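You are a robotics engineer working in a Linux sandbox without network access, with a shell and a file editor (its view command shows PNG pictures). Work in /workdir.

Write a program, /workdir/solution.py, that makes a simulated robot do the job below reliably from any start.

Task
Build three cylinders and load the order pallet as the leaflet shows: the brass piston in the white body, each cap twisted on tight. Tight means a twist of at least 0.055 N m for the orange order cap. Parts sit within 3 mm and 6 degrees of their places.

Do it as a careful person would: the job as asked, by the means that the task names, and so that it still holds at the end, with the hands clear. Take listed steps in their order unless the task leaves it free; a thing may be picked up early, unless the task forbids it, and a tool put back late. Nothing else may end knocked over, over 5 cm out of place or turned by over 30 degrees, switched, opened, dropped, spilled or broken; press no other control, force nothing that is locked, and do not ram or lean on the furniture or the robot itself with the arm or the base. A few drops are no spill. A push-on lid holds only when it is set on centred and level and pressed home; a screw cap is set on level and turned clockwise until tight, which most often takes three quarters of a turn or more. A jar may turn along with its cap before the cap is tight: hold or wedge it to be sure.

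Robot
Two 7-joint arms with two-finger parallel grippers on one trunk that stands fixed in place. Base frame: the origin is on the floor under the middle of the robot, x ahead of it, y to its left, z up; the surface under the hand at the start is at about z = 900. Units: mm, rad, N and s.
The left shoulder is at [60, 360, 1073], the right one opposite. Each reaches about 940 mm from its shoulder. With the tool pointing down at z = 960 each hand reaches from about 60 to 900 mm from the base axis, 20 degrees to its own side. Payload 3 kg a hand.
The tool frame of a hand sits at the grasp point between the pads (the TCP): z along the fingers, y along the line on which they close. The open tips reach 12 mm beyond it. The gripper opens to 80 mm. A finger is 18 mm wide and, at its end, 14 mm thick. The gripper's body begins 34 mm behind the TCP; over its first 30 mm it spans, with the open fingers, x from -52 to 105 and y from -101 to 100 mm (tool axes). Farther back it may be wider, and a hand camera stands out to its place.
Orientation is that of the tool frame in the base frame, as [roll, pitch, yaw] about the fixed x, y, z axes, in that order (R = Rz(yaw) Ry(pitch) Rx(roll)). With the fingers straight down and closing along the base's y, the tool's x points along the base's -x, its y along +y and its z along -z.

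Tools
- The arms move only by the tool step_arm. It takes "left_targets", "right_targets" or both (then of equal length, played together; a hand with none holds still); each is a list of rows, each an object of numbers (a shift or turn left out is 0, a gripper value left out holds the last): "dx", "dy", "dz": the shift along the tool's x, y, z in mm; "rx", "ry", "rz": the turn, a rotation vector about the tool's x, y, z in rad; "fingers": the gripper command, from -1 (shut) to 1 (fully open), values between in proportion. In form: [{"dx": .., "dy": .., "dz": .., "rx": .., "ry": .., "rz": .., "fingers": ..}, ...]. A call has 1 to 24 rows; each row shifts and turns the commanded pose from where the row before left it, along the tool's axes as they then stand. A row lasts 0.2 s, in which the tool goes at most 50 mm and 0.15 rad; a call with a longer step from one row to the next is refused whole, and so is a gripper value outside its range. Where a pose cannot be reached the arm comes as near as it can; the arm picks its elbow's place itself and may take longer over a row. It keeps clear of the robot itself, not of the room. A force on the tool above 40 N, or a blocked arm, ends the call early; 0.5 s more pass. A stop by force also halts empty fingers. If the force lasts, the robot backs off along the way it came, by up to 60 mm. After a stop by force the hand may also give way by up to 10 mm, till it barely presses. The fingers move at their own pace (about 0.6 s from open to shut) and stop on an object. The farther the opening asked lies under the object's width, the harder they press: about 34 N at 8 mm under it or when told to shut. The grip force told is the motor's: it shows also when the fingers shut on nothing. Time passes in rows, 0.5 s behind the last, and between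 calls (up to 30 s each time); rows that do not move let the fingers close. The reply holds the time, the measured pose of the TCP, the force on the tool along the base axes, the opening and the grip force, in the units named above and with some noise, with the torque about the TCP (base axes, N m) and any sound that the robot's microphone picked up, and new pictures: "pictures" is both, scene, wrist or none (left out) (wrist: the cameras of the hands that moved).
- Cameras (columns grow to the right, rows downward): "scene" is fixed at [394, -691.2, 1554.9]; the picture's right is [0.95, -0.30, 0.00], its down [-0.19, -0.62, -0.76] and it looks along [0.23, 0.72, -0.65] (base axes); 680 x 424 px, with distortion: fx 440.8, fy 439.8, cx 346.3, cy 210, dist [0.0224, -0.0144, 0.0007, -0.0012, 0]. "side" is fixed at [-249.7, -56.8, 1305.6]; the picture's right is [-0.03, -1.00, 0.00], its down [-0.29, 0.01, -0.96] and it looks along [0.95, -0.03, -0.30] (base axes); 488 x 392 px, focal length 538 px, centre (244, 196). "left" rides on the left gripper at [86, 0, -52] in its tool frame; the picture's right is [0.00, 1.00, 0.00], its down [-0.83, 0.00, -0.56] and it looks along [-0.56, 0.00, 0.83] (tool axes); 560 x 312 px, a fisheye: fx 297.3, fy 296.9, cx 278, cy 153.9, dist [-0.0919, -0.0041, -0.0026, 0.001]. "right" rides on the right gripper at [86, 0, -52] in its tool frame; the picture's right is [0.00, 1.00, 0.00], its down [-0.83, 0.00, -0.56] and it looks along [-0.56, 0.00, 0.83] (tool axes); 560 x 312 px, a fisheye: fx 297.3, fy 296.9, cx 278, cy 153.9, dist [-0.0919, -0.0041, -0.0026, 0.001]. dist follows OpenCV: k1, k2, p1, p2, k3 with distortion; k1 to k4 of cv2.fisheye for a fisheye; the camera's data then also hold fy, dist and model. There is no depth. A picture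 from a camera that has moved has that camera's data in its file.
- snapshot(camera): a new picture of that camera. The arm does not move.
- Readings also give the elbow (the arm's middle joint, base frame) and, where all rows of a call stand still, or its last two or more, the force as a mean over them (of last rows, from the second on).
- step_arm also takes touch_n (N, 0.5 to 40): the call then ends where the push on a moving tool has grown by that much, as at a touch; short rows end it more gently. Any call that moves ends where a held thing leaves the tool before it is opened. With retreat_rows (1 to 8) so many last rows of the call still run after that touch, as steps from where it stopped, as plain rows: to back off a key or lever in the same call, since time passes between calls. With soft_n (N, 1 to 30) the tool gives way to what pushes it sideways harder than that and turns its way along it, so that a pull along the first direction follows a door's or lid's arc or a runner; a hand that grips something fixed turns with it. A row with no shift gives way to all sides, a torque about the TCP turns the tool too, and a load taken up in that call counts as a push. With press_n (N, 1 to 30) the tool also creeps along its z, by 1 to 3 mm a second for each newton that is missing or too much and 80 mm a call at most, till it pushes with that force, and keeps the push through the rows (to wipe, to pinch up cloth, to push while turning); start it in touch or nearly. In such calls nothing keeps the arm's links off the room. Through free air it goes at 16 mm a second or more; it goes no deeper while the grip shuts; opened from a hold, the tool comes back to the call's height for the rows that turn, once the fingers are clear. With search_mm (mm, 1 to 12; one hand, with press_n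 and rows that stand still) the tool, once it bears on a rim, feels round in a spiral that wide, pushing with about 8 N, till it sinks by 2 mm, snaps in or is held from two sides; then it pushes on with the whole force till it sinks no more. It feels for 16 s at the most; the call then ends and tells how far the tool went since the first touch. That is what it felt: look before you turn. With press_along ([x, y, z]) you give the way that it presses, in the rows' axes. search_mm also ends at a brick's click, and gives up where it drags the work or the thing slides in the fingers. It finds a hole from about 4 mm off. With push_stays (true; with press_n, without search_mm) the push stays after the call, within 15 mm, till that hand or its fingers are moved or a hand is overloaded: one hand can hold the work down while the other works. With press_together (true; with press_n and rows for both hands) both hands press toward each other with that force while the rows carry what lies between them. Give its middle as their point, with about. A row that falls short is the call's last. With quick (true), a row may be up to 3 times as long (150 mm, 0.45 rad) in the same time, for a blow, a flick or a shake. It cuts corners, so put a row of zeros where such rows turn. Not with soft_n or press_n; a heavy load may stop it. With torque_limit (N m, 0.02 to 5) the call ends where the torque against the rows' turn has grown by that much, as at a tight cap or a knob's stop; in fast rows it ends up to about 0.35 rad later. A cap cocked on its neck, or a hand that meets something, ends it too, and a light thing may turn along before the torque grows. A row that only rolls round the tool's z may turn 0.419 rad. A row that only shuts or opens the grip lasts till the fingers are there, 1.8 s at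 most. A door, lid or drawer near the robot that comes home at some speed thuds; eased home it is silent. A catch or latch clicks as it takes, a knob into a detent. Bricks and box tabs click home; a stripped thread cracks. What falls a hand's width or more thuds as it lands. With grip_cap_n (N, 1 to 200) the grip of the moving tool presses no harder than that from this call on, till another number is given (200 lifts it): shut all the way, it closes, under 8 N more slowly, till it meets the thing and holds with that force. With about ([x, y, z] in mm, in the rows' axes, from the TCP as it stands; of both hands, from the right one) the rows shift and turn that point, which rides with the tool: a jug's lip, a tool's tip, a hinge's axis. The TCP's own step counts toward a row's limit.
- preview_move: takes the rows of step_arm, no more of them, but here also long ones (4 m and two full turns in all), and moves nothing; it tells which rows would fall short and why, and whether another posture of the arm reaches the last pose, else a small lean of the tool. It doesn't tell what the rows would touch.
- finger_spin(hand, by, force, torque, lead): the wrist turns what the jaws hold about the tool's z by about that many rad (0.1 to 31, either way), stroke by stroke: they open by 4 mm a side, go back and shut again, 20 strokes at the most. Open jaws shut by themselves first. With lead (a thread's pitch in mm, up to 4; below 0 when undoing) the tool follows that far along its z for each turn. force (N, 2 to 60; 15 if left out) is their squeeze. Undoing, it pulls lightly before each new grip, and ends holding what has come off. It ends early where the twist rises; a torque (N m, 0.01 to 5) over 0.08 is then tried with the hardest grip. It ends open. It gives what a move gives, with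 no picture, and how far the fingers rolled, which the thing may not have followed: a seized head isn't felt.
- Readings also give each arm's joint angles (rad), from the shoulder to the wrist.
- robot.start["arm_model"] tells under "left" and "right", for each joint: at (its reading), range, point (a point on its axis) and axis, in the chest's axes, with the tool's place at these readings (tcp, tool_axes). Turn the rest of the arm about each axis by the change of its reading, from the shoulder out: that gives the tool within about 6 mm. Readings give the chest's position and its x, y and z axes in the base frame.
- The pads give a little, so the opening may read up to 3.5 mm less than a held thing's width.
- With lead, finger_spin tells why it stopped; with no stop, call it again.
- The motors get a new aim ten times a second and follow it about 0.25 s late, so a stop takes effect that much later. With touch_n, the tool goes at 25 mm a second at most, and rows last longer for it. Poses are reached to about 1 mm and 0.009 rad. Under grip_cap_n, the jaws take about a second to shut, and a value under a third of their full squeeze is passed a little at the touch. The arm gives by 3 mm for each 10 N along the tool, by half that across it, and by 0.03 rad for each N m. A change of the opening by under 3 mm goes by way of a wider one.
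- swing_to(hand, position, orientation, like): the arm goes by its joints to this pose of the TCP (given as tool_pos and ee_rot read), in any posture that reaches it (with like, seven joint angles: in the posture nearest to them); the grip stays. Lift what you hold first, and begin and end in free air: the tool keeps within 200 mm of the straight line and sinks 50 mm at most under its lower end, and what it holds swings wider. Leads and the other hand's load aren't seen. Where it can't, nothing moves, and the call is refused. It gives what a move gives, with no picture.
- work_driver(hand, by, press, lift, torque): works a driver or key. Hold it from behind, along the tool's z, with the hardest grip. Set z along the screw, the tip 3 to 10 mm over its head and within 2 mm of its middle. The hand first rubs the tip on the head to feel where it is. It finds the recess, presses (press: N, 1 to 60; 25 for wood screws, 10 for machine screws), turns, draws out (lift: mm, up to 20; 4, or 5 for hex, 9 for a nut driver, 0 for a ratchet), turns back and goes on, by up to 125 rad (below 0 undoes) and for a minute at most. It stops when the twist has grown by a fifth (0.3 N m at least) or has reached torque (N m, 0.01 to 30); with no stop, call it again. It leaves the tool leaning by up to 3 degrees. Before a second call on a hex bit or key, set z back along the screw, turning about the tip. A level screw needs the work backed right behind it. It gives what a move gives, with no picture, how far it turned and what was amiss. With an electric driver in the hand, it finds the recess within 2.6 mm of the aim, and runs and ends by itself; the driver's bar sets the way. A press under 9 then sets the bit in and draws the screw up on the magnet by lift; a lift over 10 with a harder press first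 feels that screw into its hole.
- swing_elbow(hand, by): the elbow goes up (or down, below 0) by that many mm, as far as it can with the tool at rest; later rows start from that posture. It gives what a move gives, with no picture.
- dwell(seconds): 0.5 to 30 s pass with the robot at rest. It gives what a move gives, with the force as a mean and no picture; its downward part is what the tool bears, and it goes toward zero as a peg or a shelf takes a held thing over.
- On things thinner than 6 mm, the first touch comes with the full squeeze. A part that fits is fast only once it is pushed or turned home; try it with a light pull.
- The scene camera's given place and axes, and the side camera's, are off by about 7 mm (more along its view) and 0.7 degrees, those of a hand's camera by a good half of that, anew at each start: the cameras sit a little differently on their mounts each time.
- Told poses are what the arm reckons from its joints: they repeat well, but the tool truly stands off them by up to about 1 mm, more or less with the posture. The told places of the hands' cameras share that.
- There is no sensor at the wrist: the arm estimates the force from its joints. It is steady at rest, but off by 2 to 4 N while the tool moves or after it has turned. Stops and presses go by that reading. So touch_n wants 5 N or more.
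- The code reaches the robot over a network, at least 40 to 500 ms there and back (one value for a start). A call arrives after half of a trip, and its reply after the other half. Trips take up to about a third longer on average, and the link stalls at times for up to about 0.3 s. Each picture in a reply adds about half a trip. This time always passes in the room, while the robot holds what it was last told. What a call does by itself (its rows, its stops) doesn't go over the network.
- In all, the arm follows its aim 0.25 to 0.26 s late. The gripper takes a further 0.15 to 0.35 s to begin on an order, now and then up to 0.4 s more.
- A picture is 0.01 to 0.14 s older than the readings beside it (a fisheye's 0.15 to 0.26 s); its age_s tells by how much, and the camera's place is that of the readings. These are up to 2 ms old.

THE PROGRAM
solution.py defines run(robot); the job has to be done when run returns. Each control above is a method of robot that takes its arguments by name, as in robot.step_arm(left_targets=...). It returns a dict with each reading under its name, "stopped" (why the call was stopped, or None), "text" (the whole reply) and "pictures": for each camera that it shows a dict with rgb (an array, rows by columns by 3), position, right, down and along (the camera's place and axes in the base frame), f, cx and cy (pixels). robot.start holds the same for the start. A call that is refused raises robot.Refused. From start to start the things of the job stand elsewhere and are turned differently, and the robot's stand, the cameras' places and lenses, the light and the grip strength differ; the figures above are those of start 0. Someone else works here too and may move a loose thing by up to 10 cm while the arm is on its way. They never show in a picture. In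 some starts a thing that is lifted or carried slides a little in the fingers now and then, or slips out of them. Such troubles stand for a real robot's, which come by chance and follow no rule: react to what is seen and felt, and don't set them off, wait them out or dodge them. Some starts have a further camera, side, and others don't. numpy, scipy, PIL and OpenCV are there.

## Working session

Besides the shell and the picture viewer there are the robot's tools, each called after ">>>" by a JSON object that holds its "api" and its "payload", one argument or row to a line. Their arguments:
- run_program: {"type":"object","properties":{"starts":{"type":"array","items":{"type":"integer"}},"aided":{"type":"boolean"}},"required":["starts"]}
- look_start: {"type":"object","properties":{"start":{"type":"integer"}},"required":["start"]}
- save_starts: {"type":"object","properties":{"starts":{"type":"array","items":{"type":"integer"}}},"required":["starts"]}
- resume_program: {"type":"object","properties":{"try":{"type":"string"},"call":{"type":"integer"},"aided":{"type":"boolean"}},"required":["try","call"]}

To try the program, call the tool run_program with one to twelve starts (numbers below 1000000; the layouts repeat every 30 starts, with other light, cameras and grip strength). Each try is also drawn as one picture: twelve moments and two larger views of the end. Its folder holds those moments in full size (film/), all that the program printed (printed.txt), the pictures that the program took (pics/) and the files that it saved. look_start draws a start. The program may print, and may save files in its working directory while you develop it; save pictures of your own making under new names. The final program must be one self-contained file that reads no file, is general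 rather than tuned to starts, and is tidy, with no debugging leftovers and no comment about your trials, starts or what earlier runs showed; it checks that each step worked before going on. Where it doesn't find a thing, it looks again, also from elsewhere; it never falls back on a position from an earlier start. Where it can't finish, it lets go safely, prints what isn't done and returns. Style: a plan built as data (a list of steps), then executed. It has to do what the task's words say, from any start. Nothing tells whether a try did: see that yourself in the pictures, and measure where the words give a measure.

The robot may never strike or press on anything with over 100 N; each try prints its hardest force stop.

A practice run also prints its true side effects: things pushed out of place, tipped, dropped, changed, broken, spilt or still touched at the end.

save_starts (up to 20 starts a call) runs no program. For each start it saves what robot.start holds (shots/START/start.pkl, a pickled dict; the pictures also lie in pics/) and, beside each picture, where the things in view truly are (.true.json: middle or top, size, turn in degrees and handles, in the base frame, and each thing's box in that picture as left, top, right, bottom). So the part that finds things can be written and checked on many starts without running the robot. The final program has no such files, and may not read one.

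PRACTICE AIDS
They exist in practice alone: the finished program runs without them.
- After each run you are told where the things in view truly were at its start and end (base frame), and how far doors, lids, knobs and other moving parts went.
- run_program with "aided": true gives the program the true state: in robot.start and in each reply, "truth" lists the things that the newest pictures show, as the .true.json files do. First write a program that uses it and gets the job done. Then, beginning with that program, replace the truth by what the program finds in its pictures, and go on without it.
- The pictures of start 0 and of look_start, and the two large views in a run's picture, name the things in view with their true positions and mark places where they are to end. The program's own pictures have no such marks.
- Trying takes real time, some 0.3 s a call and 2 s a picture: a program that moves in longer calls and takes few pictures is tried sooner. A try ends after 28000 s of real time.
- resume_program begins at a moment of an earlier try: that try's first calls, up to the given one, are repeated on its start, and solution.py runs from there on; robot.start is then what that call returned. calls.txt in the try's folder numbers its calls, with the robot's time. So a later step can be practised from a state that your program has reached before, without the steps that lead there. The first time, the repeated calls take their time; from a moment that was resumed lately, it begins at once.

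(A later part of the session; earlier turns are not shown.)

View /tmp/a.png

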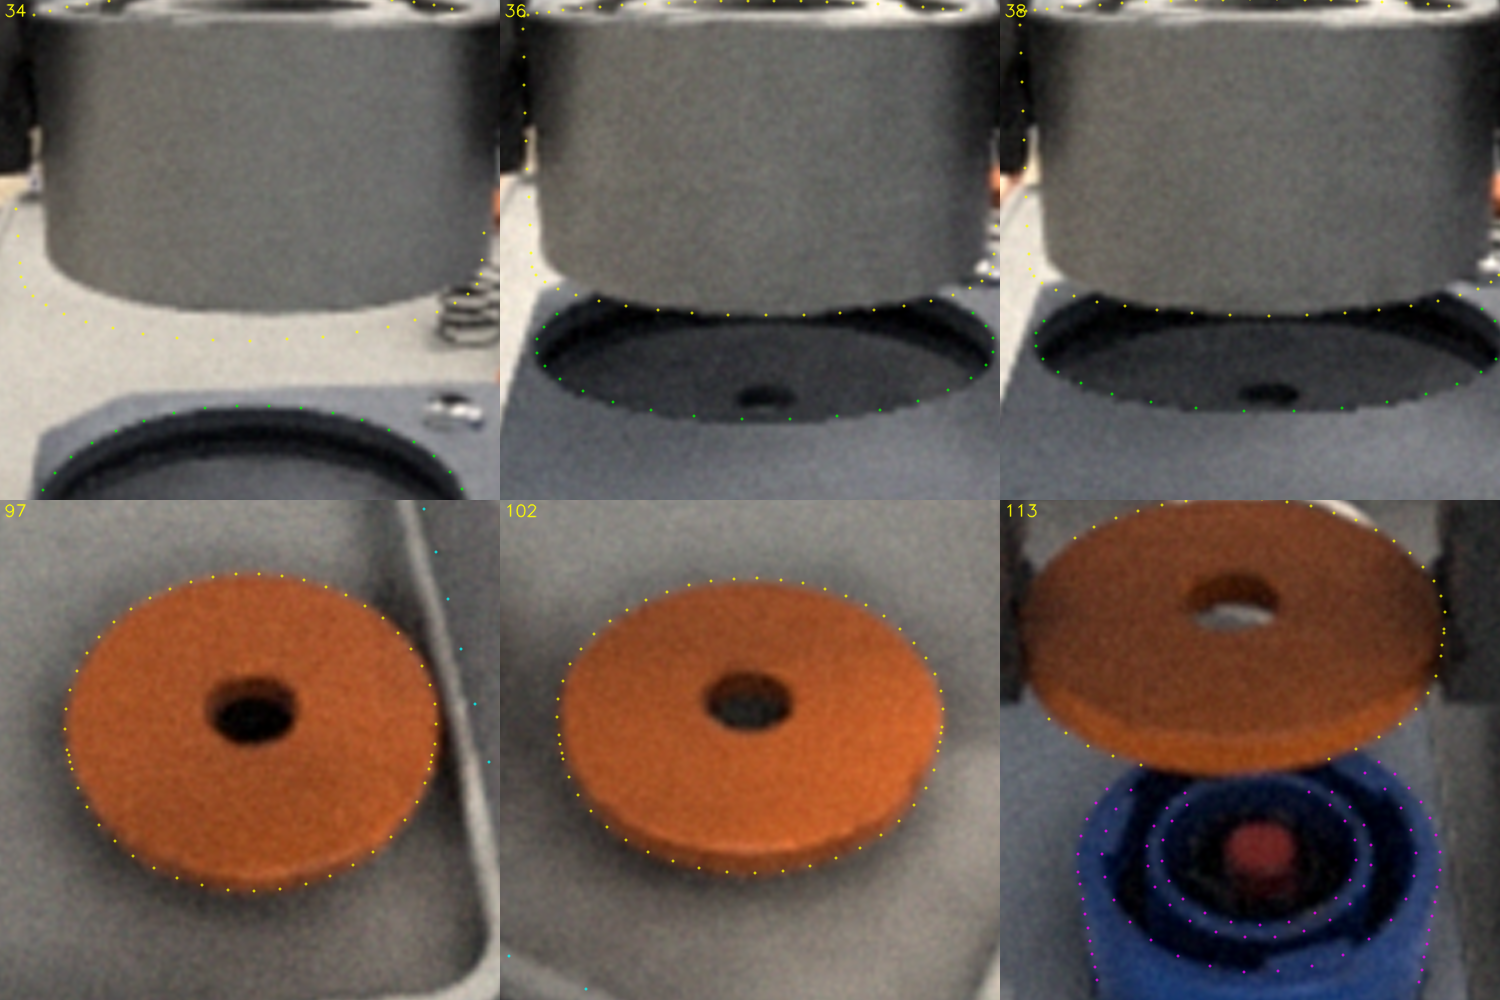

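```bash
cd /workdir && ls && wc -l src/*.py && cat tools/build.sh tools/log.sh
```

```text
exp
pics
runs
shots
solution.py
src
start0
tools
  142 src/a_base.py
  310 src/b1_vision.py
   85 src/b2_things.py
   96 src/c_reach.py
   65 src/d_find.py
  135 src/e_arm.py
  359 src/f_cell.py
  194 src/g1_plan.py
  249 src/g2_hands.py
  120 src/h_job.py
   33 src/z_dev.py
 1788 total
#!/bin/bash
# build.sh [experiment]  -> solution.py
cd /workdir; if [ -z "$1" ]; then cat src/[a-y]*.py > solution.py; else cat src/[a-z]*.py exp/$1.py > solution.py; fi; python3 -c "import solution" && wc -l solution.py
#!/bin/bash
# log.sh RUN [from to]  -> printed lines with call numbers in range
grep -v '^$' /workdir/runs/$1/printed.txt | awk -v a=${2:-0} -v b=${3:-99999} '{ if (match($0,/#[0-9]+/)) n=substr($0,RSTART+1,RLENGTH-1)+0; if (n>=a && n<=b) print }' | cut -c1-${W:-170}
```

```bash
cd /workdir && cat src/a_base.py src/b1_vision.py src/b2_things.py
```

```text
"""Builds three cylinders on the order pallet and loads the data carrier, as the leaflet shows.

Everything is found with the hand cameras, which are first calibrated on the pallet.  Lengths are in
mm.  The pallet's frame has its origin in the middle of the top plate, x toward the leaflet, y to the
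left; a part's frame has its origin in the middle of its foot and z along its axis.
"""
import math
from collections import Counter
from dataclasses import dataclass, field, replace
from itertools import product

import cv2
import numpy as np
from scipy.ndimage import gaussian_filter1d
from scipy.optimize import least_squares
from scipy.spatial.transform import Rotation

# ---------------------------------------------------------------- geometry

UP = np.array([0.0, 0.0, 1.0])


def unit(v):
    return v / (np.linalg.norm(v, axis=-1, keepdims=True) + 1e-12)


def wrap(angle):
    return (angle + math.pi) % (2 * math.pi) - math.pi


def turn(vector):
    return cv2.Rodrigues(np.asarray(vector, float))[0]


def turn_vector(matrix):
    return Rotation.from_matrix(matrix).as_rotvec()


def swing(a, b):
    """The shortest turn that takes direction a to direction b."""
    axis = np.cross(a, b)
    if np.linalg.norm(axis) < 1e-6:
        axis = np.cross(a, [0.6, 0.8, 0.0])
    return turn(unit(axis) * math.acos(np.clip(a @ b, -1, 1)))


def fingers_down(heading, pitch=0.0):
    """Tool axes with the camera facing along heading and the fingers swung forward by pitch."""
    return turn(UP * heading) @ turn([0, -pitch, 0]) @ np.diag([-1.0, 1.0, -1.0])


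@dataclass(frozen=True, eq=False)
class Pose:
    p: np.ndarray
    R: np.ndarray = field(default_factory=lambda: np.eye(3))

    def __call__(self, points):
        return np.asarray(points, float) @ self.R.T + self.p

    def __matmul__(self, other):
        return Pose(self(other.p), self.R @ other.R)

    def local(self, points):
        return (np.asarray(points, float) - self.p) @ self.R

    def inverse(self):
        return Pose(-self.p @ self.R, self.R.T)

    def moved(self, shift):
        return Pose(self.p + shift, self.R)

    def raised(self, height):
        return self.moved(UP * height)

    def at_height(self, z):
        return self.raised(z - self.p[2])

    def turned(self, angle, about=None):
        """Turned round the vertical through a point."""
        about, R = self.p if about is None else about, turn(UP * angle)
        return Pose(about + R @ (self.p - about), R @ self.R)

    def nudged(self, step):
        """Shifted by step[:3] and turned by step[3:], both along its own axes."""
        return self @ Pose(np.asarray(step[:3], float), turn(step[3:6]))

    @property
    def axis(self):
        return self.R[:, 2]

    @property
    def lean(self):
        return math.acos(np.clip(self.R[2, 2], -1, 1))

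    @property
    def heading(self):
        return math.atan2(-self.R[0, 1], self.R[1, 1])


def flat(x, y, z, heading=0.0):
    return Pose(np.array([x, y, z], float), turn(UP * heading))


def gap(a, b):
    """Distance between two points, seen from above."""
    return math.hypot(a[0] - b[0], a[1] - b[1])


def grid(*ranges):
    return np.stack(np.meshgrid(*ranges, indexing='ij'), -1).reshape(-1, len(ranges)).astype(float)


def span(low, high, step):
    return np.linspace(low, high, max(2, math.ceil(abs(high - low) / step) + 1))


def spokes(count):
    angles = np.arange(count) * 2 * math.pi / count
    return np.stack([np.cos(angles), np.sin(angles), 0 * angles], 1)


def box_distance(points, low, high):
    """Signed distance from points to an axis-aligned box."""
    out = np.maximum(low - points, points - high)
    return np.linalg.norm(np.maximum(out, 0), axis=-1) + np.minimum(out.max(-1), 0)


def box_hides(eye, points, low, high):
    """Which lines of sight from eye to points pass through an axis-aligned box."""
    way = points - eye + 1e-9
    a, b = (low - eye) / way, (high - eye) / way
    enter, leave = np.minimum(a, b).max(-1), np.maximum(a, b).min(-1)
    return (enter < leave) & (enter < 1) & (leave > 0)


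def cylinder_hides(eye, points, radius, bottom, top):
    """Which lines of sight from eye to points pass through a cylinder round the z axis."""
    way = points - eye + 1e-9
    a, b = (bottom - eye[2]) / way[:, 2], (top - eye[2]) / way[:, 2]
    enter, leave = np.maximum(np.minimum(a, b), 0), np.minimum(np.maximum(a, b), 1)
    nearest = np.clip(-(way[:, :2] @ eye[:2]) / (way[:, :2] ** 2).sum(1), enter, leave)
    return (enter < leave) & (np.linalg.norm(eye[:2] + nearest[:, None] * way[:, :2], axis=1) < radius)

# ---------------------------------------------------------------- pictures

# hue and its tolerance in degrees, least and most saturation
COLOURS = {
    'red': (1, 10, 0.40, 9), 'orange': (20, 9, 0.55, 9), 'brass': (45, 14, 0.27, 0.80),
    'yellow': (46, 11, 0.64, 9), 'beige': (39, 16, 0.18, 0.62),
    'green': (137, 40, 0.25, 9), 'blue': (-139, 28, 0.42, 9),
}
CHROMA = np.array([[1, -0.5, -0.5], [0, 0.866, -0.866]], np.float32)


def ramp(x, width):
    return np.clip(0.5 + x / width, 0, 1)


def white_balance(rgb):
    """Channel gains that make most of a picture grey."""
    pixels = rgb[::4, ::4].reshape(-1, 3).astype(np.float32)
    pixels = pixels[(pixels.min(1) > 25) & (pixels.max(1) < 250)]
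    if len(pixels) < 100:
        return np.ones(3, np.float32)
    return 1 / np.median(pixels / pixels.mean(1, keepdims=True), axis=0)


class View:
    """A picture, its camera, and the things known to block its sight."""

    def __init__(self, picture, balance=None):
        self.lens = {key: picture.get(key) for key in ('f', 'fy', 'cx', 'cy', 'dist', 'model')}
        self.rgb = picture['rgb'].astype(np.float32) * (white_balance(picture['rgb']) if balance is None else balance)
        u, _, v = np.linalg.svd(np.array([picture['right'], picture['down'], picture['along']], float).T)
        self.told = self.camera = Pose(np.array(picture['position'], float), u @ v)
        self.blockers, self.layers = [], {}

    def project(self, points, camera=None):
        q, lens = (camera or self.camera).local(points), self.lens
        r = np.hypot(q[..., 0], q[..., 1]) + 1e-9
        if lens['model'] == 'fisheye':
            angle, k = np.minimum(np.arctan2(r, q[..., 2]), 1.5), lens['dist']
            a2 = angle * angle
            scale = angle * (1 + a2 * (k[0] + a2 * (k[1] + a2 * (k[2] + a2 * k[3])))) / r
        else:
            scale = 1 / np.maximum(q[..., 2], r / 3)
            if lens['dist'] is not None:
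                a2 = np.minimum((r * scale) ** 2, 1)
                scale = scale * (1 + a2 * (lens['dist'][0] + a2 * lens['dist'][1]))
        return np.stack([lens['f'] * scale * q[..., 0] + lens['cx'],
                         (lens['fy'] or lens['f']) * scale * q[..., 1] + lens['cy']], -1)

    def shows(self, pixels, border=5):
        height, width = self.rgb.shape[:2]
        x, y = pixels[..., 0], pixels[..., 1]
        inside = (x > border) & (x < width - border) & (y > border) & (y < height - border)
        if self.lens['model'] == 'fisheye':
            inside &= np.hypot(x - self.lens['cx'], y - self.lens['cy']) < 0.92 * self.lens['f']
        return inside

    def sees(self, points, blockers=()):
        seen = self.shows(self.project(points))
        for blocker in (*self.blockers, *blockers):
            seen &= ~blocker.hides(self.camera.p, points)
        return seen

    def level(self, pose, point, z):
        """The pose moved along the line of sight to one of its points, until that is at height z."""
        point = pose(point)
        way = point - self.camera.p
        return pose.moved(way * (z - point[2]) / way[2])

    def layer(self, tone, linear=False):
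        """How much each pixel has this tone; a linear layer keeps blurred edges in their true place."""
        if (tone, linear) not in self.layers:
            self.layers[tone, linear] = self.make_layer(tone, linear).astype(np.float32)
        return self.layers[tone, linear]

    def make_layer(self, tone, linear):
        if tone in ('light', 'dark'):
            grey, sign = self.rgb.mean(2), 1 if tone == 'light' else -1
            return sign * (grey if linear else 2.5 * np.log(cv2.GaussianBlur(grey, (0, 0), 0.6) + 12))
        hue, tolerance, least, most = COLOURS[tone]
        along = np.array([math.cos(math.radians(hue)), math.sin(math.radians(hue))], np.float32)
        if linear:
            return self.rgb @ (along @ CHROMA)
        smooth = cv2.GaussianBlur(self.rgb, (0, 0), 0.7)
        chroma = smooth @ CHROMA.T
        strength, aside = chroma @ along, np.abs(chroma @ [-along[1], along[0]])
        saturation = strength / (smooth.mean(2) + 4)
        return (ramp(tolerance - np.degrees(np.arctan2(aside, strength)), 0.6 * tolerance)
                * ramp(saturation - least, 0.6 * least) * ramp(most - saturation, 0.15))


def sample(image, pixels):
    shape = pixels.shape[:-1]
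    rows = pixels.reshape(shape[0], -1, 2).astype(np.float32)
    values = cv2.remap(image, rows, None, cv2.INTER_LINEAR, borderMode=cv2.BORDER_REPLICATE)
    return values.reshape(shape + image.shape[2:])


# ---------------------------------------------------------------- shapes

def facing(points, tangents, outward, eye):
    """Edge points with tangents so directed that the edge's own tone lies on one side in every picture."""
    side = np.sign((np.cross(tangents, outward) * (points - eye)).sum(1))
    return points, tangents * side[:, None]


def ring(x, y, z, radius, count):
    """A level circle as points, tangents and outward directions; a radius below 0 turns it inside out."""
    out = spokes(count)
    return [x, y, z] + abs(radius) * out, np.cross(UP, out), math.copysign(1, radius) * out


def line(a, b, outward, step):
    count = max(3, round(math.dist(a, b) / step))
    points = np.linspace(a, b, 2 * count + 1)[1::2]
    return points, np.tile(unit(np.subtract(b, a)), (count, 1)), np.tile(np.asarray(outward, float), (count, 1))


def rectangle(x0, x1, y0, y1, z, step, corner=1.5):
    return [line([x0, y0 + corner, z], [x0, y1 - corner, z], [-1, 0, 0], step),
            line([x1, y0 + corner, z], [x1, y1 - corner, z], [1, 0, 0], step),
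            line([x0 + corner, y0, z], [x1 - corner, y0, z], [0, -1, 0], step),
            line([x0 + corner, y1, z], [x1 - corner, y1, z], [0, 1, 0], step)]


def joined(pieces):
    return [np.vstack(arrays) for arrays in zip(*pieces)]


class Drawing:
    """Fixed edges by tone, the boxes that block sight, and points of the surface."""

    def __init__(self, strokes, boxes, cloud):
        self.strokes = {tone: joined(pieces) for tone, pieces in strokes.items()}
        self.boxes, self.cloud = np.array(boxes, float), cloud

    def edges(self, eye):
        return [(tone, *facing(*stroke, eye)) for tone, stroke in self.strokes.items()]

    def hides(self, eye, points):
        hidden = np.zeros(len(points), bool)
        for low, high in self.boxes:
            hidden |= box_hides(eye, points, low, high)
        return hidden


class Lathe:
    """A stack of bevelled cylinders (radius, bottom, top) of one tone, with rings (radius, height) on top."""

    def __init__(self, tone, stack, rings=(), bevel=0.2):
        self.tone, self.stack, self.rings, self.bevel = tone, stack, rings, bevel
        self.radius, self.height = max(c[0] for c in stack), stack[-1][2]
        self.cloud = np.vstack([spokes(max(6, round(1.5 * r))) * r + UP * z for radius, bottom, top in stack
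                                for r in span(radius, 0, 7) for z in ((bottom, top) if r == radius else (top,))])

    def hides(self, eye, points, margin=1.0, skip=None):
        hidden = np.zeros(len(points), bool)
        for index, (radius, bottom, top) in enumerate(self.stack):
            if index != skip:
                hidden |= cylinder_hides(eye, points, radius + margin, bottom - margin, top + margin)
        return hidden

    def silhouette(self, eye):
        pieces = []
        for index, (radius, bottom, top) in enumerate(self.stack):
            own = []
            for z, up in ((bottom + self.bevel, -1), (top - self.bevel, 1)):
                points, tangents, out = ring(0, 0, z, radius, int(12 + 1.8 * radius))
                keep = ((out * (eye - points)).sum(1) > 0) != (up * (eye[2] - z) > 0)
                own.append((points[keep], tangents[keep], out[keep] + up * UP))
            distance = math.hypot(eye[0], eye[1])
            for side in (-1, 1) if distance > 1.5 * radius else ():
                angle = math.atan2(eye[1], eye[0]) + side * math.acos(radius / distance)
                out = np.array([math.cos(angle), math.sin(angle), 0])
                own.append(line(radius * out + UP * bottom, radius * out + UP * top, out, 2.5))
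            points, tangents, out = joined(own)
            free = ~self.hides(eye, eye + 2 * (points - eye), 0.6, skip=index)
            pieces.append((points[free], tangents[free], out[free]))
        return joined(pieces)

    def edges(self, eye):
        found = [(self.tone, *facing(*self.silhouette(eye), eye))]
        if self.rings and eye[2] > self.height + 0.25 * math.hypot(eye[0], eye[1]):
            circles = joined([ring(0, 0, z, r, int(8 + 1.4 * abs(r))) for r, z in self.rings])
            found.append(('light', *facing(*circles, eye)))
        return found


@dataclass(eq=False)
class Thing:
    shape: object
    pose: Pose
    name: str = ''
    score: float = 0.0

    def hides(self, eye, points):
        return self.shape.hides(self.pose.local(eye), self.pose.local(points))

    @property
    def cloud(self):
        return self.pose(self.shape.cloud)

    @property
    def fallen(self):
        return self.pose.lean > 0.5

    @property
    def middle(self):
        return self.pose(UP * self.shape.height / 2)


# ---------------------------------------------------------------- fitting shapes to pictures

def visible_edges(shape, pose, view, blockers):
    """The edges that this view should show, in the shape's frame, and their share of all edges."""
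    edges, total = [], 0
    for tone, points, tangents in shape.edges(pose.local(view.camera.p)):
        seen = view.sees(pose(points), blockers)
        total += len(points)
        if seen.any():
            edges.append((tone, points[seen], tangents[seen]))
    return edges, sum(len(edge[1]) for edge in edges) / max(total, 1)


def pixels_and_normals(view, points, tangents):
    pixels = view.project(points)
    along = unit(view.project(points + 0.2 * tangents) - pixels)
    return pixels, np.stack([-along[..., 1], along[..., 0]], -1)


def contrast(shape, pose, shifts, views, blockers=(), reach=1.6):
    """How well the views show the shape's edges, from -1 to 1, for each shift of the pose."""
    total, count = np.zeros(len(shifts)), 0
    for view in views:
        for tone, points, tangents in visible_edges(shape, pose, view, blockers)[0]:
            pixels, normals = pixels_and_normals(view, pose(points) + shifts[:, None], tangents @ pose.R.T)
            layer = view.layer(tone)
            step = sample(layer, pixels - reach * normals) - sample(layer, pixels + reach * normals)
            total += (np.tanh(2 * step) * view.shows(pixels)).sum(1)
            count += len(points)
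    return total / max(count, 20)


def search(shape, poses, radius, step, views, blockers=(), reach=1.6):
    """The best of these poses, each shifted sideways by up to radius, with its contrast."""
    offsets = np.arange(-(radius // step), radius // step + 1) * step
    shifts, best = grid(offsets, offsets, [0]), (-1.0, poses[0])
    for pose in poses:
        scores = contrast(shape, pose, shifts, views, blockers, reach)
        if scores.max() > best[0]:
            best = scores.max(), pose.moved(shifts[scores.argmax()])
    return best


def find_edges(shape, pose, view, blockers, reach):
    """Looks across each expected edge: the points found, their pixels and normals, and how many were sought."""
    steps, found, sought = np.arange(-reach - 2, reach + 2.1, 0.5), [], 0
    for tone, points, tangents in visible_edges(shape, pose, view, blockers)[0]:
        pixels, normals = pixels_and_normals(view, pose(points), tangents @ pose.R.T)
        across = pixels[:, None] + steps[:, None] * normals[:, None]
        slope = -2 * gaussian_filter1d(sample(view.layer(tone, True), across), 1.4, axis=1, order=1)
        slope /= sample(view.layer('light', True), across).mean(1, keepdims=True) + 20
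        rows, peak = np.arange(len(points)), 4 + slope[:, 4:-4].argmax(1)
        before, at, after = (slope[rows, peak + k] for k in (-1, 0, 1))
        offset = steps[peak] + 0.25 * (before - after) / np.minimum(before - 2 * at + after, -1e-6)
        good = (at > 0.025) & (at >= before) & (at >= after)
        if tone in COLOURS:
            good &= sample(view.layer(tone), pixels + (offset[:, None] - 2) * normals) > 0.3
        found.append((points[good], (pixels + offset[:, None] * normals)[good], normals[good]))
        sought += len(points)
    return (*(joined(found) if found else (np.zeros((0, 3)), np.zeros((0, 2)), np.zeros((0, 2)))), sought)


def misses(view, pose, marks, camera=None):
    points, pixels, normals, _ = marks
    return ((view.project(pose(points), camera) - pixels) * normals).sum(1)


def solve(errors, x, spread, scale):
    """Robust least squares on pixel errors; each unknown is drawn toward 0 within its spread."""
    free = spread > 0

    def residuals(y):
        full = np.zeros(len(x))
        full[free] = y * spread[free]
        e = errors(full)
        return np.concatenate([np.sign(e) * scale * np.sqrt(np.log1p((e / scale) ** 2)), y])

    result = np.zeros(len(x))
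    result[free] = least_squares(residuals, x[free] / spread[free], max_nfev=12, xtol=1e-3).x * spread[free]
    return result


def refine(shape, pose, spread, views, blockers=(), reaches=(4, 2.5, 2), frame=None):
    """The pose that fits the edges best, and the share of the edges that lie where it puts them.

    spread tells how far the pose may be off along and about the axes of frame.
    """
    frame, x = frame or pose, np.zeros(6)
    offset = frame.inverse() @ pose
    for reach in reaches:
        marks = [find_edges(shape, frame.nudged(x) @ offset, view, blockers, reach) for view in views]

        def errors(y):
            tried = frame.nudged(y) @ offset
            return np.concatenate([misses(view, tried, m) for view, m in zip(views, marks)])

        x = solve(errors, x, np.asarray(spread, float), reach / 3)
    return frame.nudged(x) @ offset, (np.abs(errors(x)) < 1.1).sum() / max(sum(m[3] for m in marks), 20)

# ---------------------------------------------------------------- the things of the job

PALLET_HEIGHT, POCKET_DEPTH, POCKET_RADIUS = 41.0, 6.5, 20.5
TRAY_FLOOR, TRAY_RIM = 3.9, 9.0
POCKETS = {'green': (32.9, 57.35), 'white': (32.9, -57.35), 'blue': (-32.9, -57.35), 'carrier': (-32.9, 57.35)}

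PALLET = Drawing(
    {'dark': [ring(x, y, 0, POCKET_RADIUS, 36) for x, y in POCKETS.values()] + [ring(0, 0, 0, 2.4, 8)],
     'green': rectangle(30.1, 50.05, -22, 22, 0, 3),
     'light': rectangle(-51.4, -38.4, -28.1, 24.05, 0, 3)},
    [[[-56, -84, -PALLET_HEIGHT], [56, 84, -0.3]], [[-62, -89, -PALLET_HEIGHT], [62, 89, -12]]],
    np.vstack([grid(span(-55, 55, 5), span(-83, 83, 5), [0]),
               grid([-61, 61], span(-88, 88, 5), [-12, -26]), grid(span(-61, 61, 5), [-88, 88], [-12, -26])]))


def tray(tone, depth, width):
    x, y = depth / 2, width / 2
    rim = np.vstack([grid([-x, 3 - x, x - 3, x], span(-y, y, 3), [TRAY_RIM - 1.5]),
                     grid(span(-x, x, 3), [-y, 3 - y, y - 3, y], [TRAY_RIM - 1.5])])
    shape = Drawing({tone: rectangle(-x, x, -y, y, TRAY_RIM - 1, 8, corner=10)}, [], rim)
    shape.half = np.array([x, y])
    return shape


class Easel(Drawing):
    """The leaflet: a sheet that leans back over its base plate.  Its frame lies in the middle of its foot."""
    LEAN, DEPTH, HALF, HEIGHT = 138.0, 193.0, 210.0, 265.0

    def __init__(self):
        y, slope = self.HALF, np.array([self.LEAN, 0, self.HEIGHT])
        sheet = np.vstack([grid([0], span(-y, y, 10), [0]) + t * slope for t in span(0, 1, 0.03)])
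        sides = [line([0, side, 0], [0, side, 0] + slope / 2, [0, side, 0], 7) for side in (-y, y)]
        super().__init__({'light': [line([0, -y, 1], [0, y, 1], [-1, 0, -1], 10), *sides]},
                         [[[-3, -y - 3, -5], [self.DEPTH + 5, y + 3, 14]]],
                         np.vstack([sheet, grid(span(0, self.DEPTH, 6), [-y, y], [2])]))

    def hides(self, eye, points):
        shear = np.array([[1, 0, 0], [0, 1, 0], [-self.LEAN / self.HEIGHT, 0, 1]])
        high = np.array([6, self.HALF + 3, self.HEIGHT + 3])
        return super().hides(eye, points) | box_hides(eye @ shear, points @ shear, [-6, -high[1], 0], high)


EASEL = Easel()
PARTS_TRAY, BODY_TRAY = tray('light', 156, 200), tray('beige', 156, 124)
KEY_SET = Drawing(
    {'red': [line([-18, -50, 0], [-18, 50, 0], [-1, 0, -1], 5), line([18, -50, 28], [18, 50, 28], [1, 0, 1], 5),
             *(line([-18, y, 0], [-18, y, 28], [0, y, 0], 4) for y in (-52.5, 52.5))]},
    [[[-20, -55, -2], [20, 55, 30]]], grid(span(-18, 18, 4), span(-52.5, 52.5, 4), [28]))


@dataclass(frozen=True, eq=False)
class Kind:
    shape: Lathe
    holds: tuple  # heights of the finger tips over the foot when it is gripped, the best first
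    width: float  # width at those heights
    entered: float  # how far the foot is under the rim of its place once it is surely in
    sink: float  # and how far once it is seated

    @property
    def lying_hold(self):
        """Where along its axis it is gripped once it has fallen over."""
        return self.holds[0] + 1 if self.width < self.shape.radius else self.shape.height / 2


def body(tone, height, bore):
    rings = [(-17.1, height), (12.3, height - 0.55), (-bore, height - 0.55)]
    shape = Lathe(tone, [(19.8, 0, height)], rings + [(19.8, height)] * (tone == 'light'), 0.15)
    return Kind(shape, (height - 11,), 39.6, 4, POCKET_DEPTH)


def piston(tone, radius, sink):
    return Kind(Lathe(tone, [(radius, 0, 4), (3.7, 4, 21)], bevel=0.55), (14,), 7.4, 5, sink)


KINDS = {
    'blue body': body('blue', 25, 10.65),
    'white body': body('light', 22, 8.75),
    'green body': body('green', 25, 10.65),
    'data carrier': Kind(Lathe('yellow', [(20, 0, 18)], bevel=0.6), (10,), 40, 4, POCKET_DEPTH),
    'brass piston': piston('brass', 7.9, 19.5),
    'red piston': piston('red', 9.8, 22.5),
    'spring': Kind(Lathe('dark', [(7.25, 0, 14)]), (7.5, 10), 14.5, 3, 17),
    'cap': Kind(Lathe('orange', [(14.5, 0, 4.2), (19.9, 4.2, 8.3)]), (3.3, 5.3), 39.8, 1.5, 4.2),
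}
```

```bash
cd /workdir && cat src/c_reach.py src/d_find.py src/e_arm.py
```

```text
# ---------------------------------------------------------------- what an arm can reach, and what it would hit

FINGER_TIP, FINGER_HALF = 11.9, 9.0
CAMERA_PLACE, CAMERA_AXIS = np.array([86.0, 0.0, -52.0]), unit(np.array([-0.56, 0.0, 0.83]))
UPPER_ARM, FOREARM, WRIST_OFFSET, WRIST_BEHIND = 326.6, 392.8, 88.0, 207.0
FOREARM_BEND, ARM_RADIUS = 0.212, 62.0
SHORTEST_REACH, LONGEST_REACH = 216.0, 714.0
ROLL_RANGE, LEAST_BEND = (-3.42, 1.85), 0.3
HAND_BOXES = np.array([
    [[-22, -104, -150], [22, 104, -34]],
    [[-54, -19, -86], [-22, 19, -46]],
    [[72, -14, -85], [107, 14, -46]],
    [[22, -9, -105], [80, 9, -68]],
    [[-90, -70, -170], [60, 70, -112]],
], float)


def finger_boxes(opening):
    """Both fingers as boxes in the tool frame, the tips first."""
    half, boxes = opening / 2, []
    for width, thick, top, bottom in ((FINGER_HALF, 15, -8, FINGER_TIP), (10, 22, -16, -8), (11, 28, -34, -16)):
        boxes.append([[-width, half, top], [width, half + thick, bottom]])
        boxes.append([[-width, -half - thick, top], [width, -half, bottom]])
    return np.array(boxes, float)


class Reach:
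    """An arm with its elbow up, in the plane through shoulder and wrist."""

    def __init__(self, shoulder):
        self.shoulder = np.asarray(shoulder, float)
        self.side = math.copysign(1, self.shoulder[1])

    def posture(self, tool):
        """Elbow, wrist, the point behind the hand, the wrist's bend and the hand's roll."""
        behind = tool.p - WRIST_BEHIND * tool.axis
        forearm = unit(behind - self.shoulder)
        for _ in range(3):
            ahead = unit(forearm - tool.axis * (forearm @ tool.axis))
            wrist = behind - WRIST_OFFSET * ahead
            length = np.linalg.norm(wrist - self.shoulder)
            along = (wrist - self.shoulder) / length
            above = unit(UP - along * along[2])
            foot = min(UPPER_ARM, (UPPER_ARM ** 2 - FOREARM ** 2 + length ** 2) / (2 * length))
            rise = math.sqrt(max(0, UPPER_ARM ** 2 - foot ** 2))
            dip = math.atan2(rise, length - foot) + FOREARM_BEND
            forearm = along * math.cos(dip) - above * math.sin(dip)
        roll = self.side * math.atan2(-ahead @ tool.R[:, 1], -ahead @ tool.R[:, 0])
        middle = sum(ROLL_RANGE) / 2
        bend = math.copysign(math.acos(np.clip(forearm @ tool.axis, -1, 1)), ahead @ along)
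        return self.shoulder + along * foot + above * rise, wrist, behind, bend, middle + wrap(roll - middle)

    def strain(self, tool):
        """0 for an easy pose, about 1 near the limits of the joints, inf beyond them."""
        _, wrist, _, bend, roll = self.posture(tool)
        length = np.linalg.norm(wrist - self.shoulder)
        spare = min(roll - ROLL_RANGE[0], ROLL_RANGE[1] - roll, bend - LEAST_BEND)
        slack = min(length - SHORTEST_REACH, LONGEST_REACH - length)
        if slack < 0 or spare < 0:
            return math.inf
        return max(0, 1 - slack / 24) + max(0, 1 - spare / 0.35)

    def bones(self, tool):
        """Points along the middle of wrist and forearm."""
        elbow, wrist, behind, _, _ = self.posture(tool)
        return np.vstack([np.linspace(behind, wrist, 3), np.linspace(wrist, elbow, 9)[1:]])

    def heading(self, tool):
        """The tool's heading, counted the way round that the wrist can roll."""
        out = tool.p - self.shoulder
        guess = math.atan2(out[1], out[0]) + self.side * self.posture(tool)[4]
        return guess + wrap(tool.heading - guess)

    def between(self, a, b, step=42.0, angle=0.14):
        """Poses from a (left out) to b, no farther apart than step and angle."""
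        first, last = self.heading(a), self.heading(b)
        start, end = turn(-UP * first) @ a.R, turn(-UP * last) @ b.R
        tilt = turn_vector(start.T @ end)
        count = math.ceil(max(np.linalg.norm(b.p - a.p) / step,
                              (abs(last - first) + np.linalg.norm(tilt)) / angle, 1e-6))
        return [Pose(a.p + t * (b.p - a.p), turn(UP * (first + t * (last - first))) @ start @ turn(t * tilt))
                for t in np.arange(1, count + 1) / count]

    def clearance(self, tool, opening, cloud, table):
        """The least distance from fingers, hand and forearm to a cloud of points and to the table."""
        local = tool.local(cloud[np.linalg.norm(cloud - tool.p, axis=1) < 230])
        boxes = np.vstack([finger_boxes(opening), HAND_BOXES])
        lowest = tool.p[2] + (boxes * tool.R[2]).min(1).sum(1)
        least = min(lowest[2:].min() - table, 8 * (lowest[:2].min() - table), 40)
        if len(local):
            least = min(least, box_distance(local[:, None], boxes[:, 0], boxes[:, 1]).min())
        tall = cloud[cloud[:, 2] > table + 90]
        if len(tall):
            least = min(least, np.linalg.norm(tall[:, None] - self.bones(tool), axis=2).min() - ARM_RADIUS)
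        return least

# ---------------------------------------------------------------- finding things

def peaks(image, smooth, apart, least, most):
    """Rows and columns of the highest local maxima."""
    image = cv2.GaussianBlur(image, (0, 0), smooth)
    top = (image >= cv2.dilate(image, np.ones((apart, apart), np.uint8))) & (image > least)
    rows, columns = np.nonzero(top)
    order = np.argsort(-image[rows, columns])[:most]
    return list(zip(rows[order], columns[order]))


def plane(frame, xs, ys, z=0.0):
    return frame(grid(xs, ys, [z])).reshape(len(xs), len(ys), 3)


def pallet_guesses(views, top):
    """Poses of the pallet, the likeliest first, from patches that may be its green label."""
    guesses, label = [], np.array([40.0, 0, 0])
    for view in views:
        points = plane(flat(0, 0, top), np.arange(100, 1100, 3), np.arange(-800, 800, 3))
        pixels = view.project(points)
        green = sample(view.layer('green'), pixels) * view.shows(pixels)
        for row, column in peaks(green, 3, 13, 0.35, 8):
            poses = [Pose(points[row, column] - turn(UP * a) @ label, turn(UP * a))
                     for a in np.radians(np.arange(0, 360, 10))]
            _, pose = search(PALLET, poses, 3, 3, [view], reach=3.5)
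            poses = [pose.turned(a, pose(label)) for a in np.radians([-4, -2, 0, 2, 4])]
            guesses.append(search(PALLET, poses, 3, 1, [view], reach=2))
    return sorted(guesses, key=lambda guess: -guess[0])


def locate(shape, expected, radius, angle, views, blockers):
    """A large thing that stands somewhere near expected, or None."""
    poses = [expected.turned(a) for a in span(-angle, angle, 0.035)]
    _, pose = search(shape, poses, radius, 5, views, blockers, reach=4)
    score, pose = search(shape, [pose.turned(a) for a in span(-0.02, 0.02, 0.01)], 5, 1, views, blockers, reach=2)
    return Thing(shape, pose, score=score) if score > 0.2 else None


def salience(view, tone):
    """Where in the picture a part of this tone may be."""
    if tone in COLOURS:
        return view.layer(tone)
    size = 15 if tone == 'dark' else 11
    return cv2.morphologyEx(view.layer(tone), cv2.MORPH_TOPHAT, np.ones((size, size), np.uint8))


def resting(shape, point, axis):
    """The pose of a part that has its middle over point, its axis along axis, and rests at point's height."""
    R = swing(UP, axis)
    lowest = min(z * axis[2] - r * math.hypot(*axis[:2]) for r, *ends in shape.stack for z in ends)
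    return Pose(np.array([*(point - axis * shape.height / 2)[:2], point[2] - lowest]), R)


def droop(shape):
    """How far the axis of a lying part dips toward its narrow top."""
    (wide, _, shoulder), (narrow, _, top) = shape.stack[0], shape.stack[-1]
    return math.atan2(max(0, wide - narrow), top - shoulder)


def fallen_axes(shape):
    """The directions that the axis of a part may have once it has fallen over."""
    lying = list(spokes(12) * math.cos(droop(shape)) - UP * math.sin(droop(shape)))
    return [-UP] if shape.stack[0][0] < shape.radius else lying

# ---------------------------------------------------------------- driving an arm

class Setback(Exception):
    """Something did not go as planned; the step may be tried again."""


class Gone(Setback):
    """A part is not where it was thought to be."""

    def __init__(self, part):
        super().__init__(f'the {part.name} is not where it was seen')
        self.part = part


class Fingers:
    """The fingers as something that blocks the hand camera's sight."""

    def __init__(self, tool, opening):
        self.tool, self.boxes = tool, finger_boxes(opening) + [[-0.7], [0.7]]

    def hides(self, eye, points):
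        eye, points = self.tool.local(eye), self.tool.local(points)
        return np.any([box_hides(eye, points, low, high) for low, high in self.boxes], axis=0)


class Arm:
    """One arm.  Its poses are in the common frame, which differs from the told one by a small shift."""

    def __init__(self, robot, name):
        self.robot, self.name, self.reply = robot, name, robot.start
        chest = Pose(np.array(robot.start['chest position'], float), np.array(robot.start['chest axes'], float).T)
        self.reach = Reach(chest(robot.start['arm_model'][name]['point'][0]))
        self.shift, self.mount = np.zeros(3), np.zeros(6)
        self.balance = white_balance(robot.start['pictures'][name]['rgb'])
        self.aim, self.doubt = self.tool, 1.0
        self.home = Pose(self.reach.shoulder + [340, 40 * self.reach.side, 150], fingers_down(0))
        self.parked_wide = False

    def read(self, key):
        return np.array(self.reply[f'{self.name}_{key}'], float)

    @property
    def tool(self):
        return Pose(self.read('tool_pos') - self.shift, Rotation.from_euler('xyz', self.read('ee_rot')).as_matrix())

    @property
    def opening(self):
        return float(self.read('gripper_width'))

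    def shift_frame(self, shift):
        self.shift, self.aim = self.shift + shift, self.aim.moved(-shift)

    def view(self, picture):
        view = View(picture, self.balance)
        view.told = view.told.moved(-self.shift)
        view.camera, view.tool = view.told.nudged(self.mount), self.tool
        view.blockers.append(Fingers(self.tool, self.opening))
        return view

    def rows(self, rows, **options):
        try:
            self.reply = self.robot.step_arm(**{f'{self.name}_targets': rows}, **options)
        except self.robot.Refused as refusal:
            raise Setback(str(refusal))
        return self.reply['stopped'] or ('out of reach' if 'out of reach' in self.reply['text'] else None)

    def follow(self, poses, opening=None, look=False, **options):
        """Goes through these poses, one a row; tells why it stopped short, if it did."""
        rows, start = [], self.aim
        for before, pose in zip([start, *poses], poses):
            step = before.inverse() @ pose
            rows.append(dict(zip(('dx', 'dy', 'dz', 'rx', 'ry', 'rz'), map(float, (*step.p, *turn_vector(step.R))))))
        rows += [{} for _ in range(1 if look or not rows else 0)]
        if opening is not None:
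            rows[0]['fingers'] = float(np.clip(opening / 40 - 1, -1, 1))
        for first in range(0, len(rows), 24):
            pictures = 'wrist' if look and first + 24 >= len(rows) else 'none'
            stopped = self.rows(rows[first:first + 24], pictures=pictures, **options)
            if stopped:
                break
        if stopped or 'press_n' in options:
            self.aim, self.doubt = self.tool, 2.0
        elif poses:
            self.reckon(poses[-1], np.linalg.norm(poses[-1].p - start.p))
        return stopped

    def reckon(self, aim, way):
        """Keeps track of the commanded pose, which is never told: the readings scatter round it."""
        self.aim = aim
        if way > 3 and np.linalg.norm(self.read('contact_force')) < 7:
            error = aim.inverse() @ self.tool
            self.doubt += (way / 250) ** 2 + (50 if np.linalg.norm(error.p) > 2 else 0)
            gain = self.doubt / (self.doubt + 1)
            self.doubt = self.doubt * (1 - gain) + 0.02
            self.aim = aim.nudged(gain * np.concatenate([error.p, turn_vector(error.R)]))

    def go(self, goal, step=42.0, **options):
        return self.follow(self.reach.between(self.aim, goal, step), **options)

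    def move(self, goal, **options):
        stopped = self.go(goal, **options)
        if stopped:
            raise Setback(stopped)

    def feel_down(self, goal, step=4.0, look=False):
        """Lines up over goal and goes down to it unless it meets something; tells how far above goal it ended."""
        tip = [0, 0, 2 * FINGER_TIP]
        self.aim = self.aim.moved(self.tool(tip) - self.aim(tip))
        above = goal.at_height(self.aim.p[2])
        self.follow(self.reach.between(self.aim, above) + self.reach.between(above, goal, step), look=look, touch_n=6)
        return self.tool.p[2] - goal.p[2]

    def press(self, force, poses=(), **options):
        return self.follow(poses, press_n=force, press_along=(-self.aim.R[2]).tolist(), **options)

    def twist(self, angle, force, torque):
        """Presses down and turns clockwise round the finger tips; returns the angle and whether it met the torque."""
        start, about = self.tool, self.aim([0, 0, FINGER_TIP])
        stopped = self.press(force, [self.aim.turned(-a, about) for a in span(0, angle, 0.05)[1:]], torque_limit=torque)
        if stopped and 'torque grew' not in stopped:
            raise Setback(stopped)
        return max(0.02, wrap(start.heading - self.tool.heading)), bool(stopped)

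    def grip(self, opening):
        self.follow([], opening=opening)
        return self.opening

    def look(self):
        """The picture of the last call, or a new one."""
        pictures = self.reply.get('pictures') or {}
        if self.name not in pictures or self.reply.get('looked'):
            pictures = self.robot.snapshot(camera=self.name)['pictures']
        self.reply = {**self.reply, 'looked': True}
        return self.view(pictures[self.name])
```

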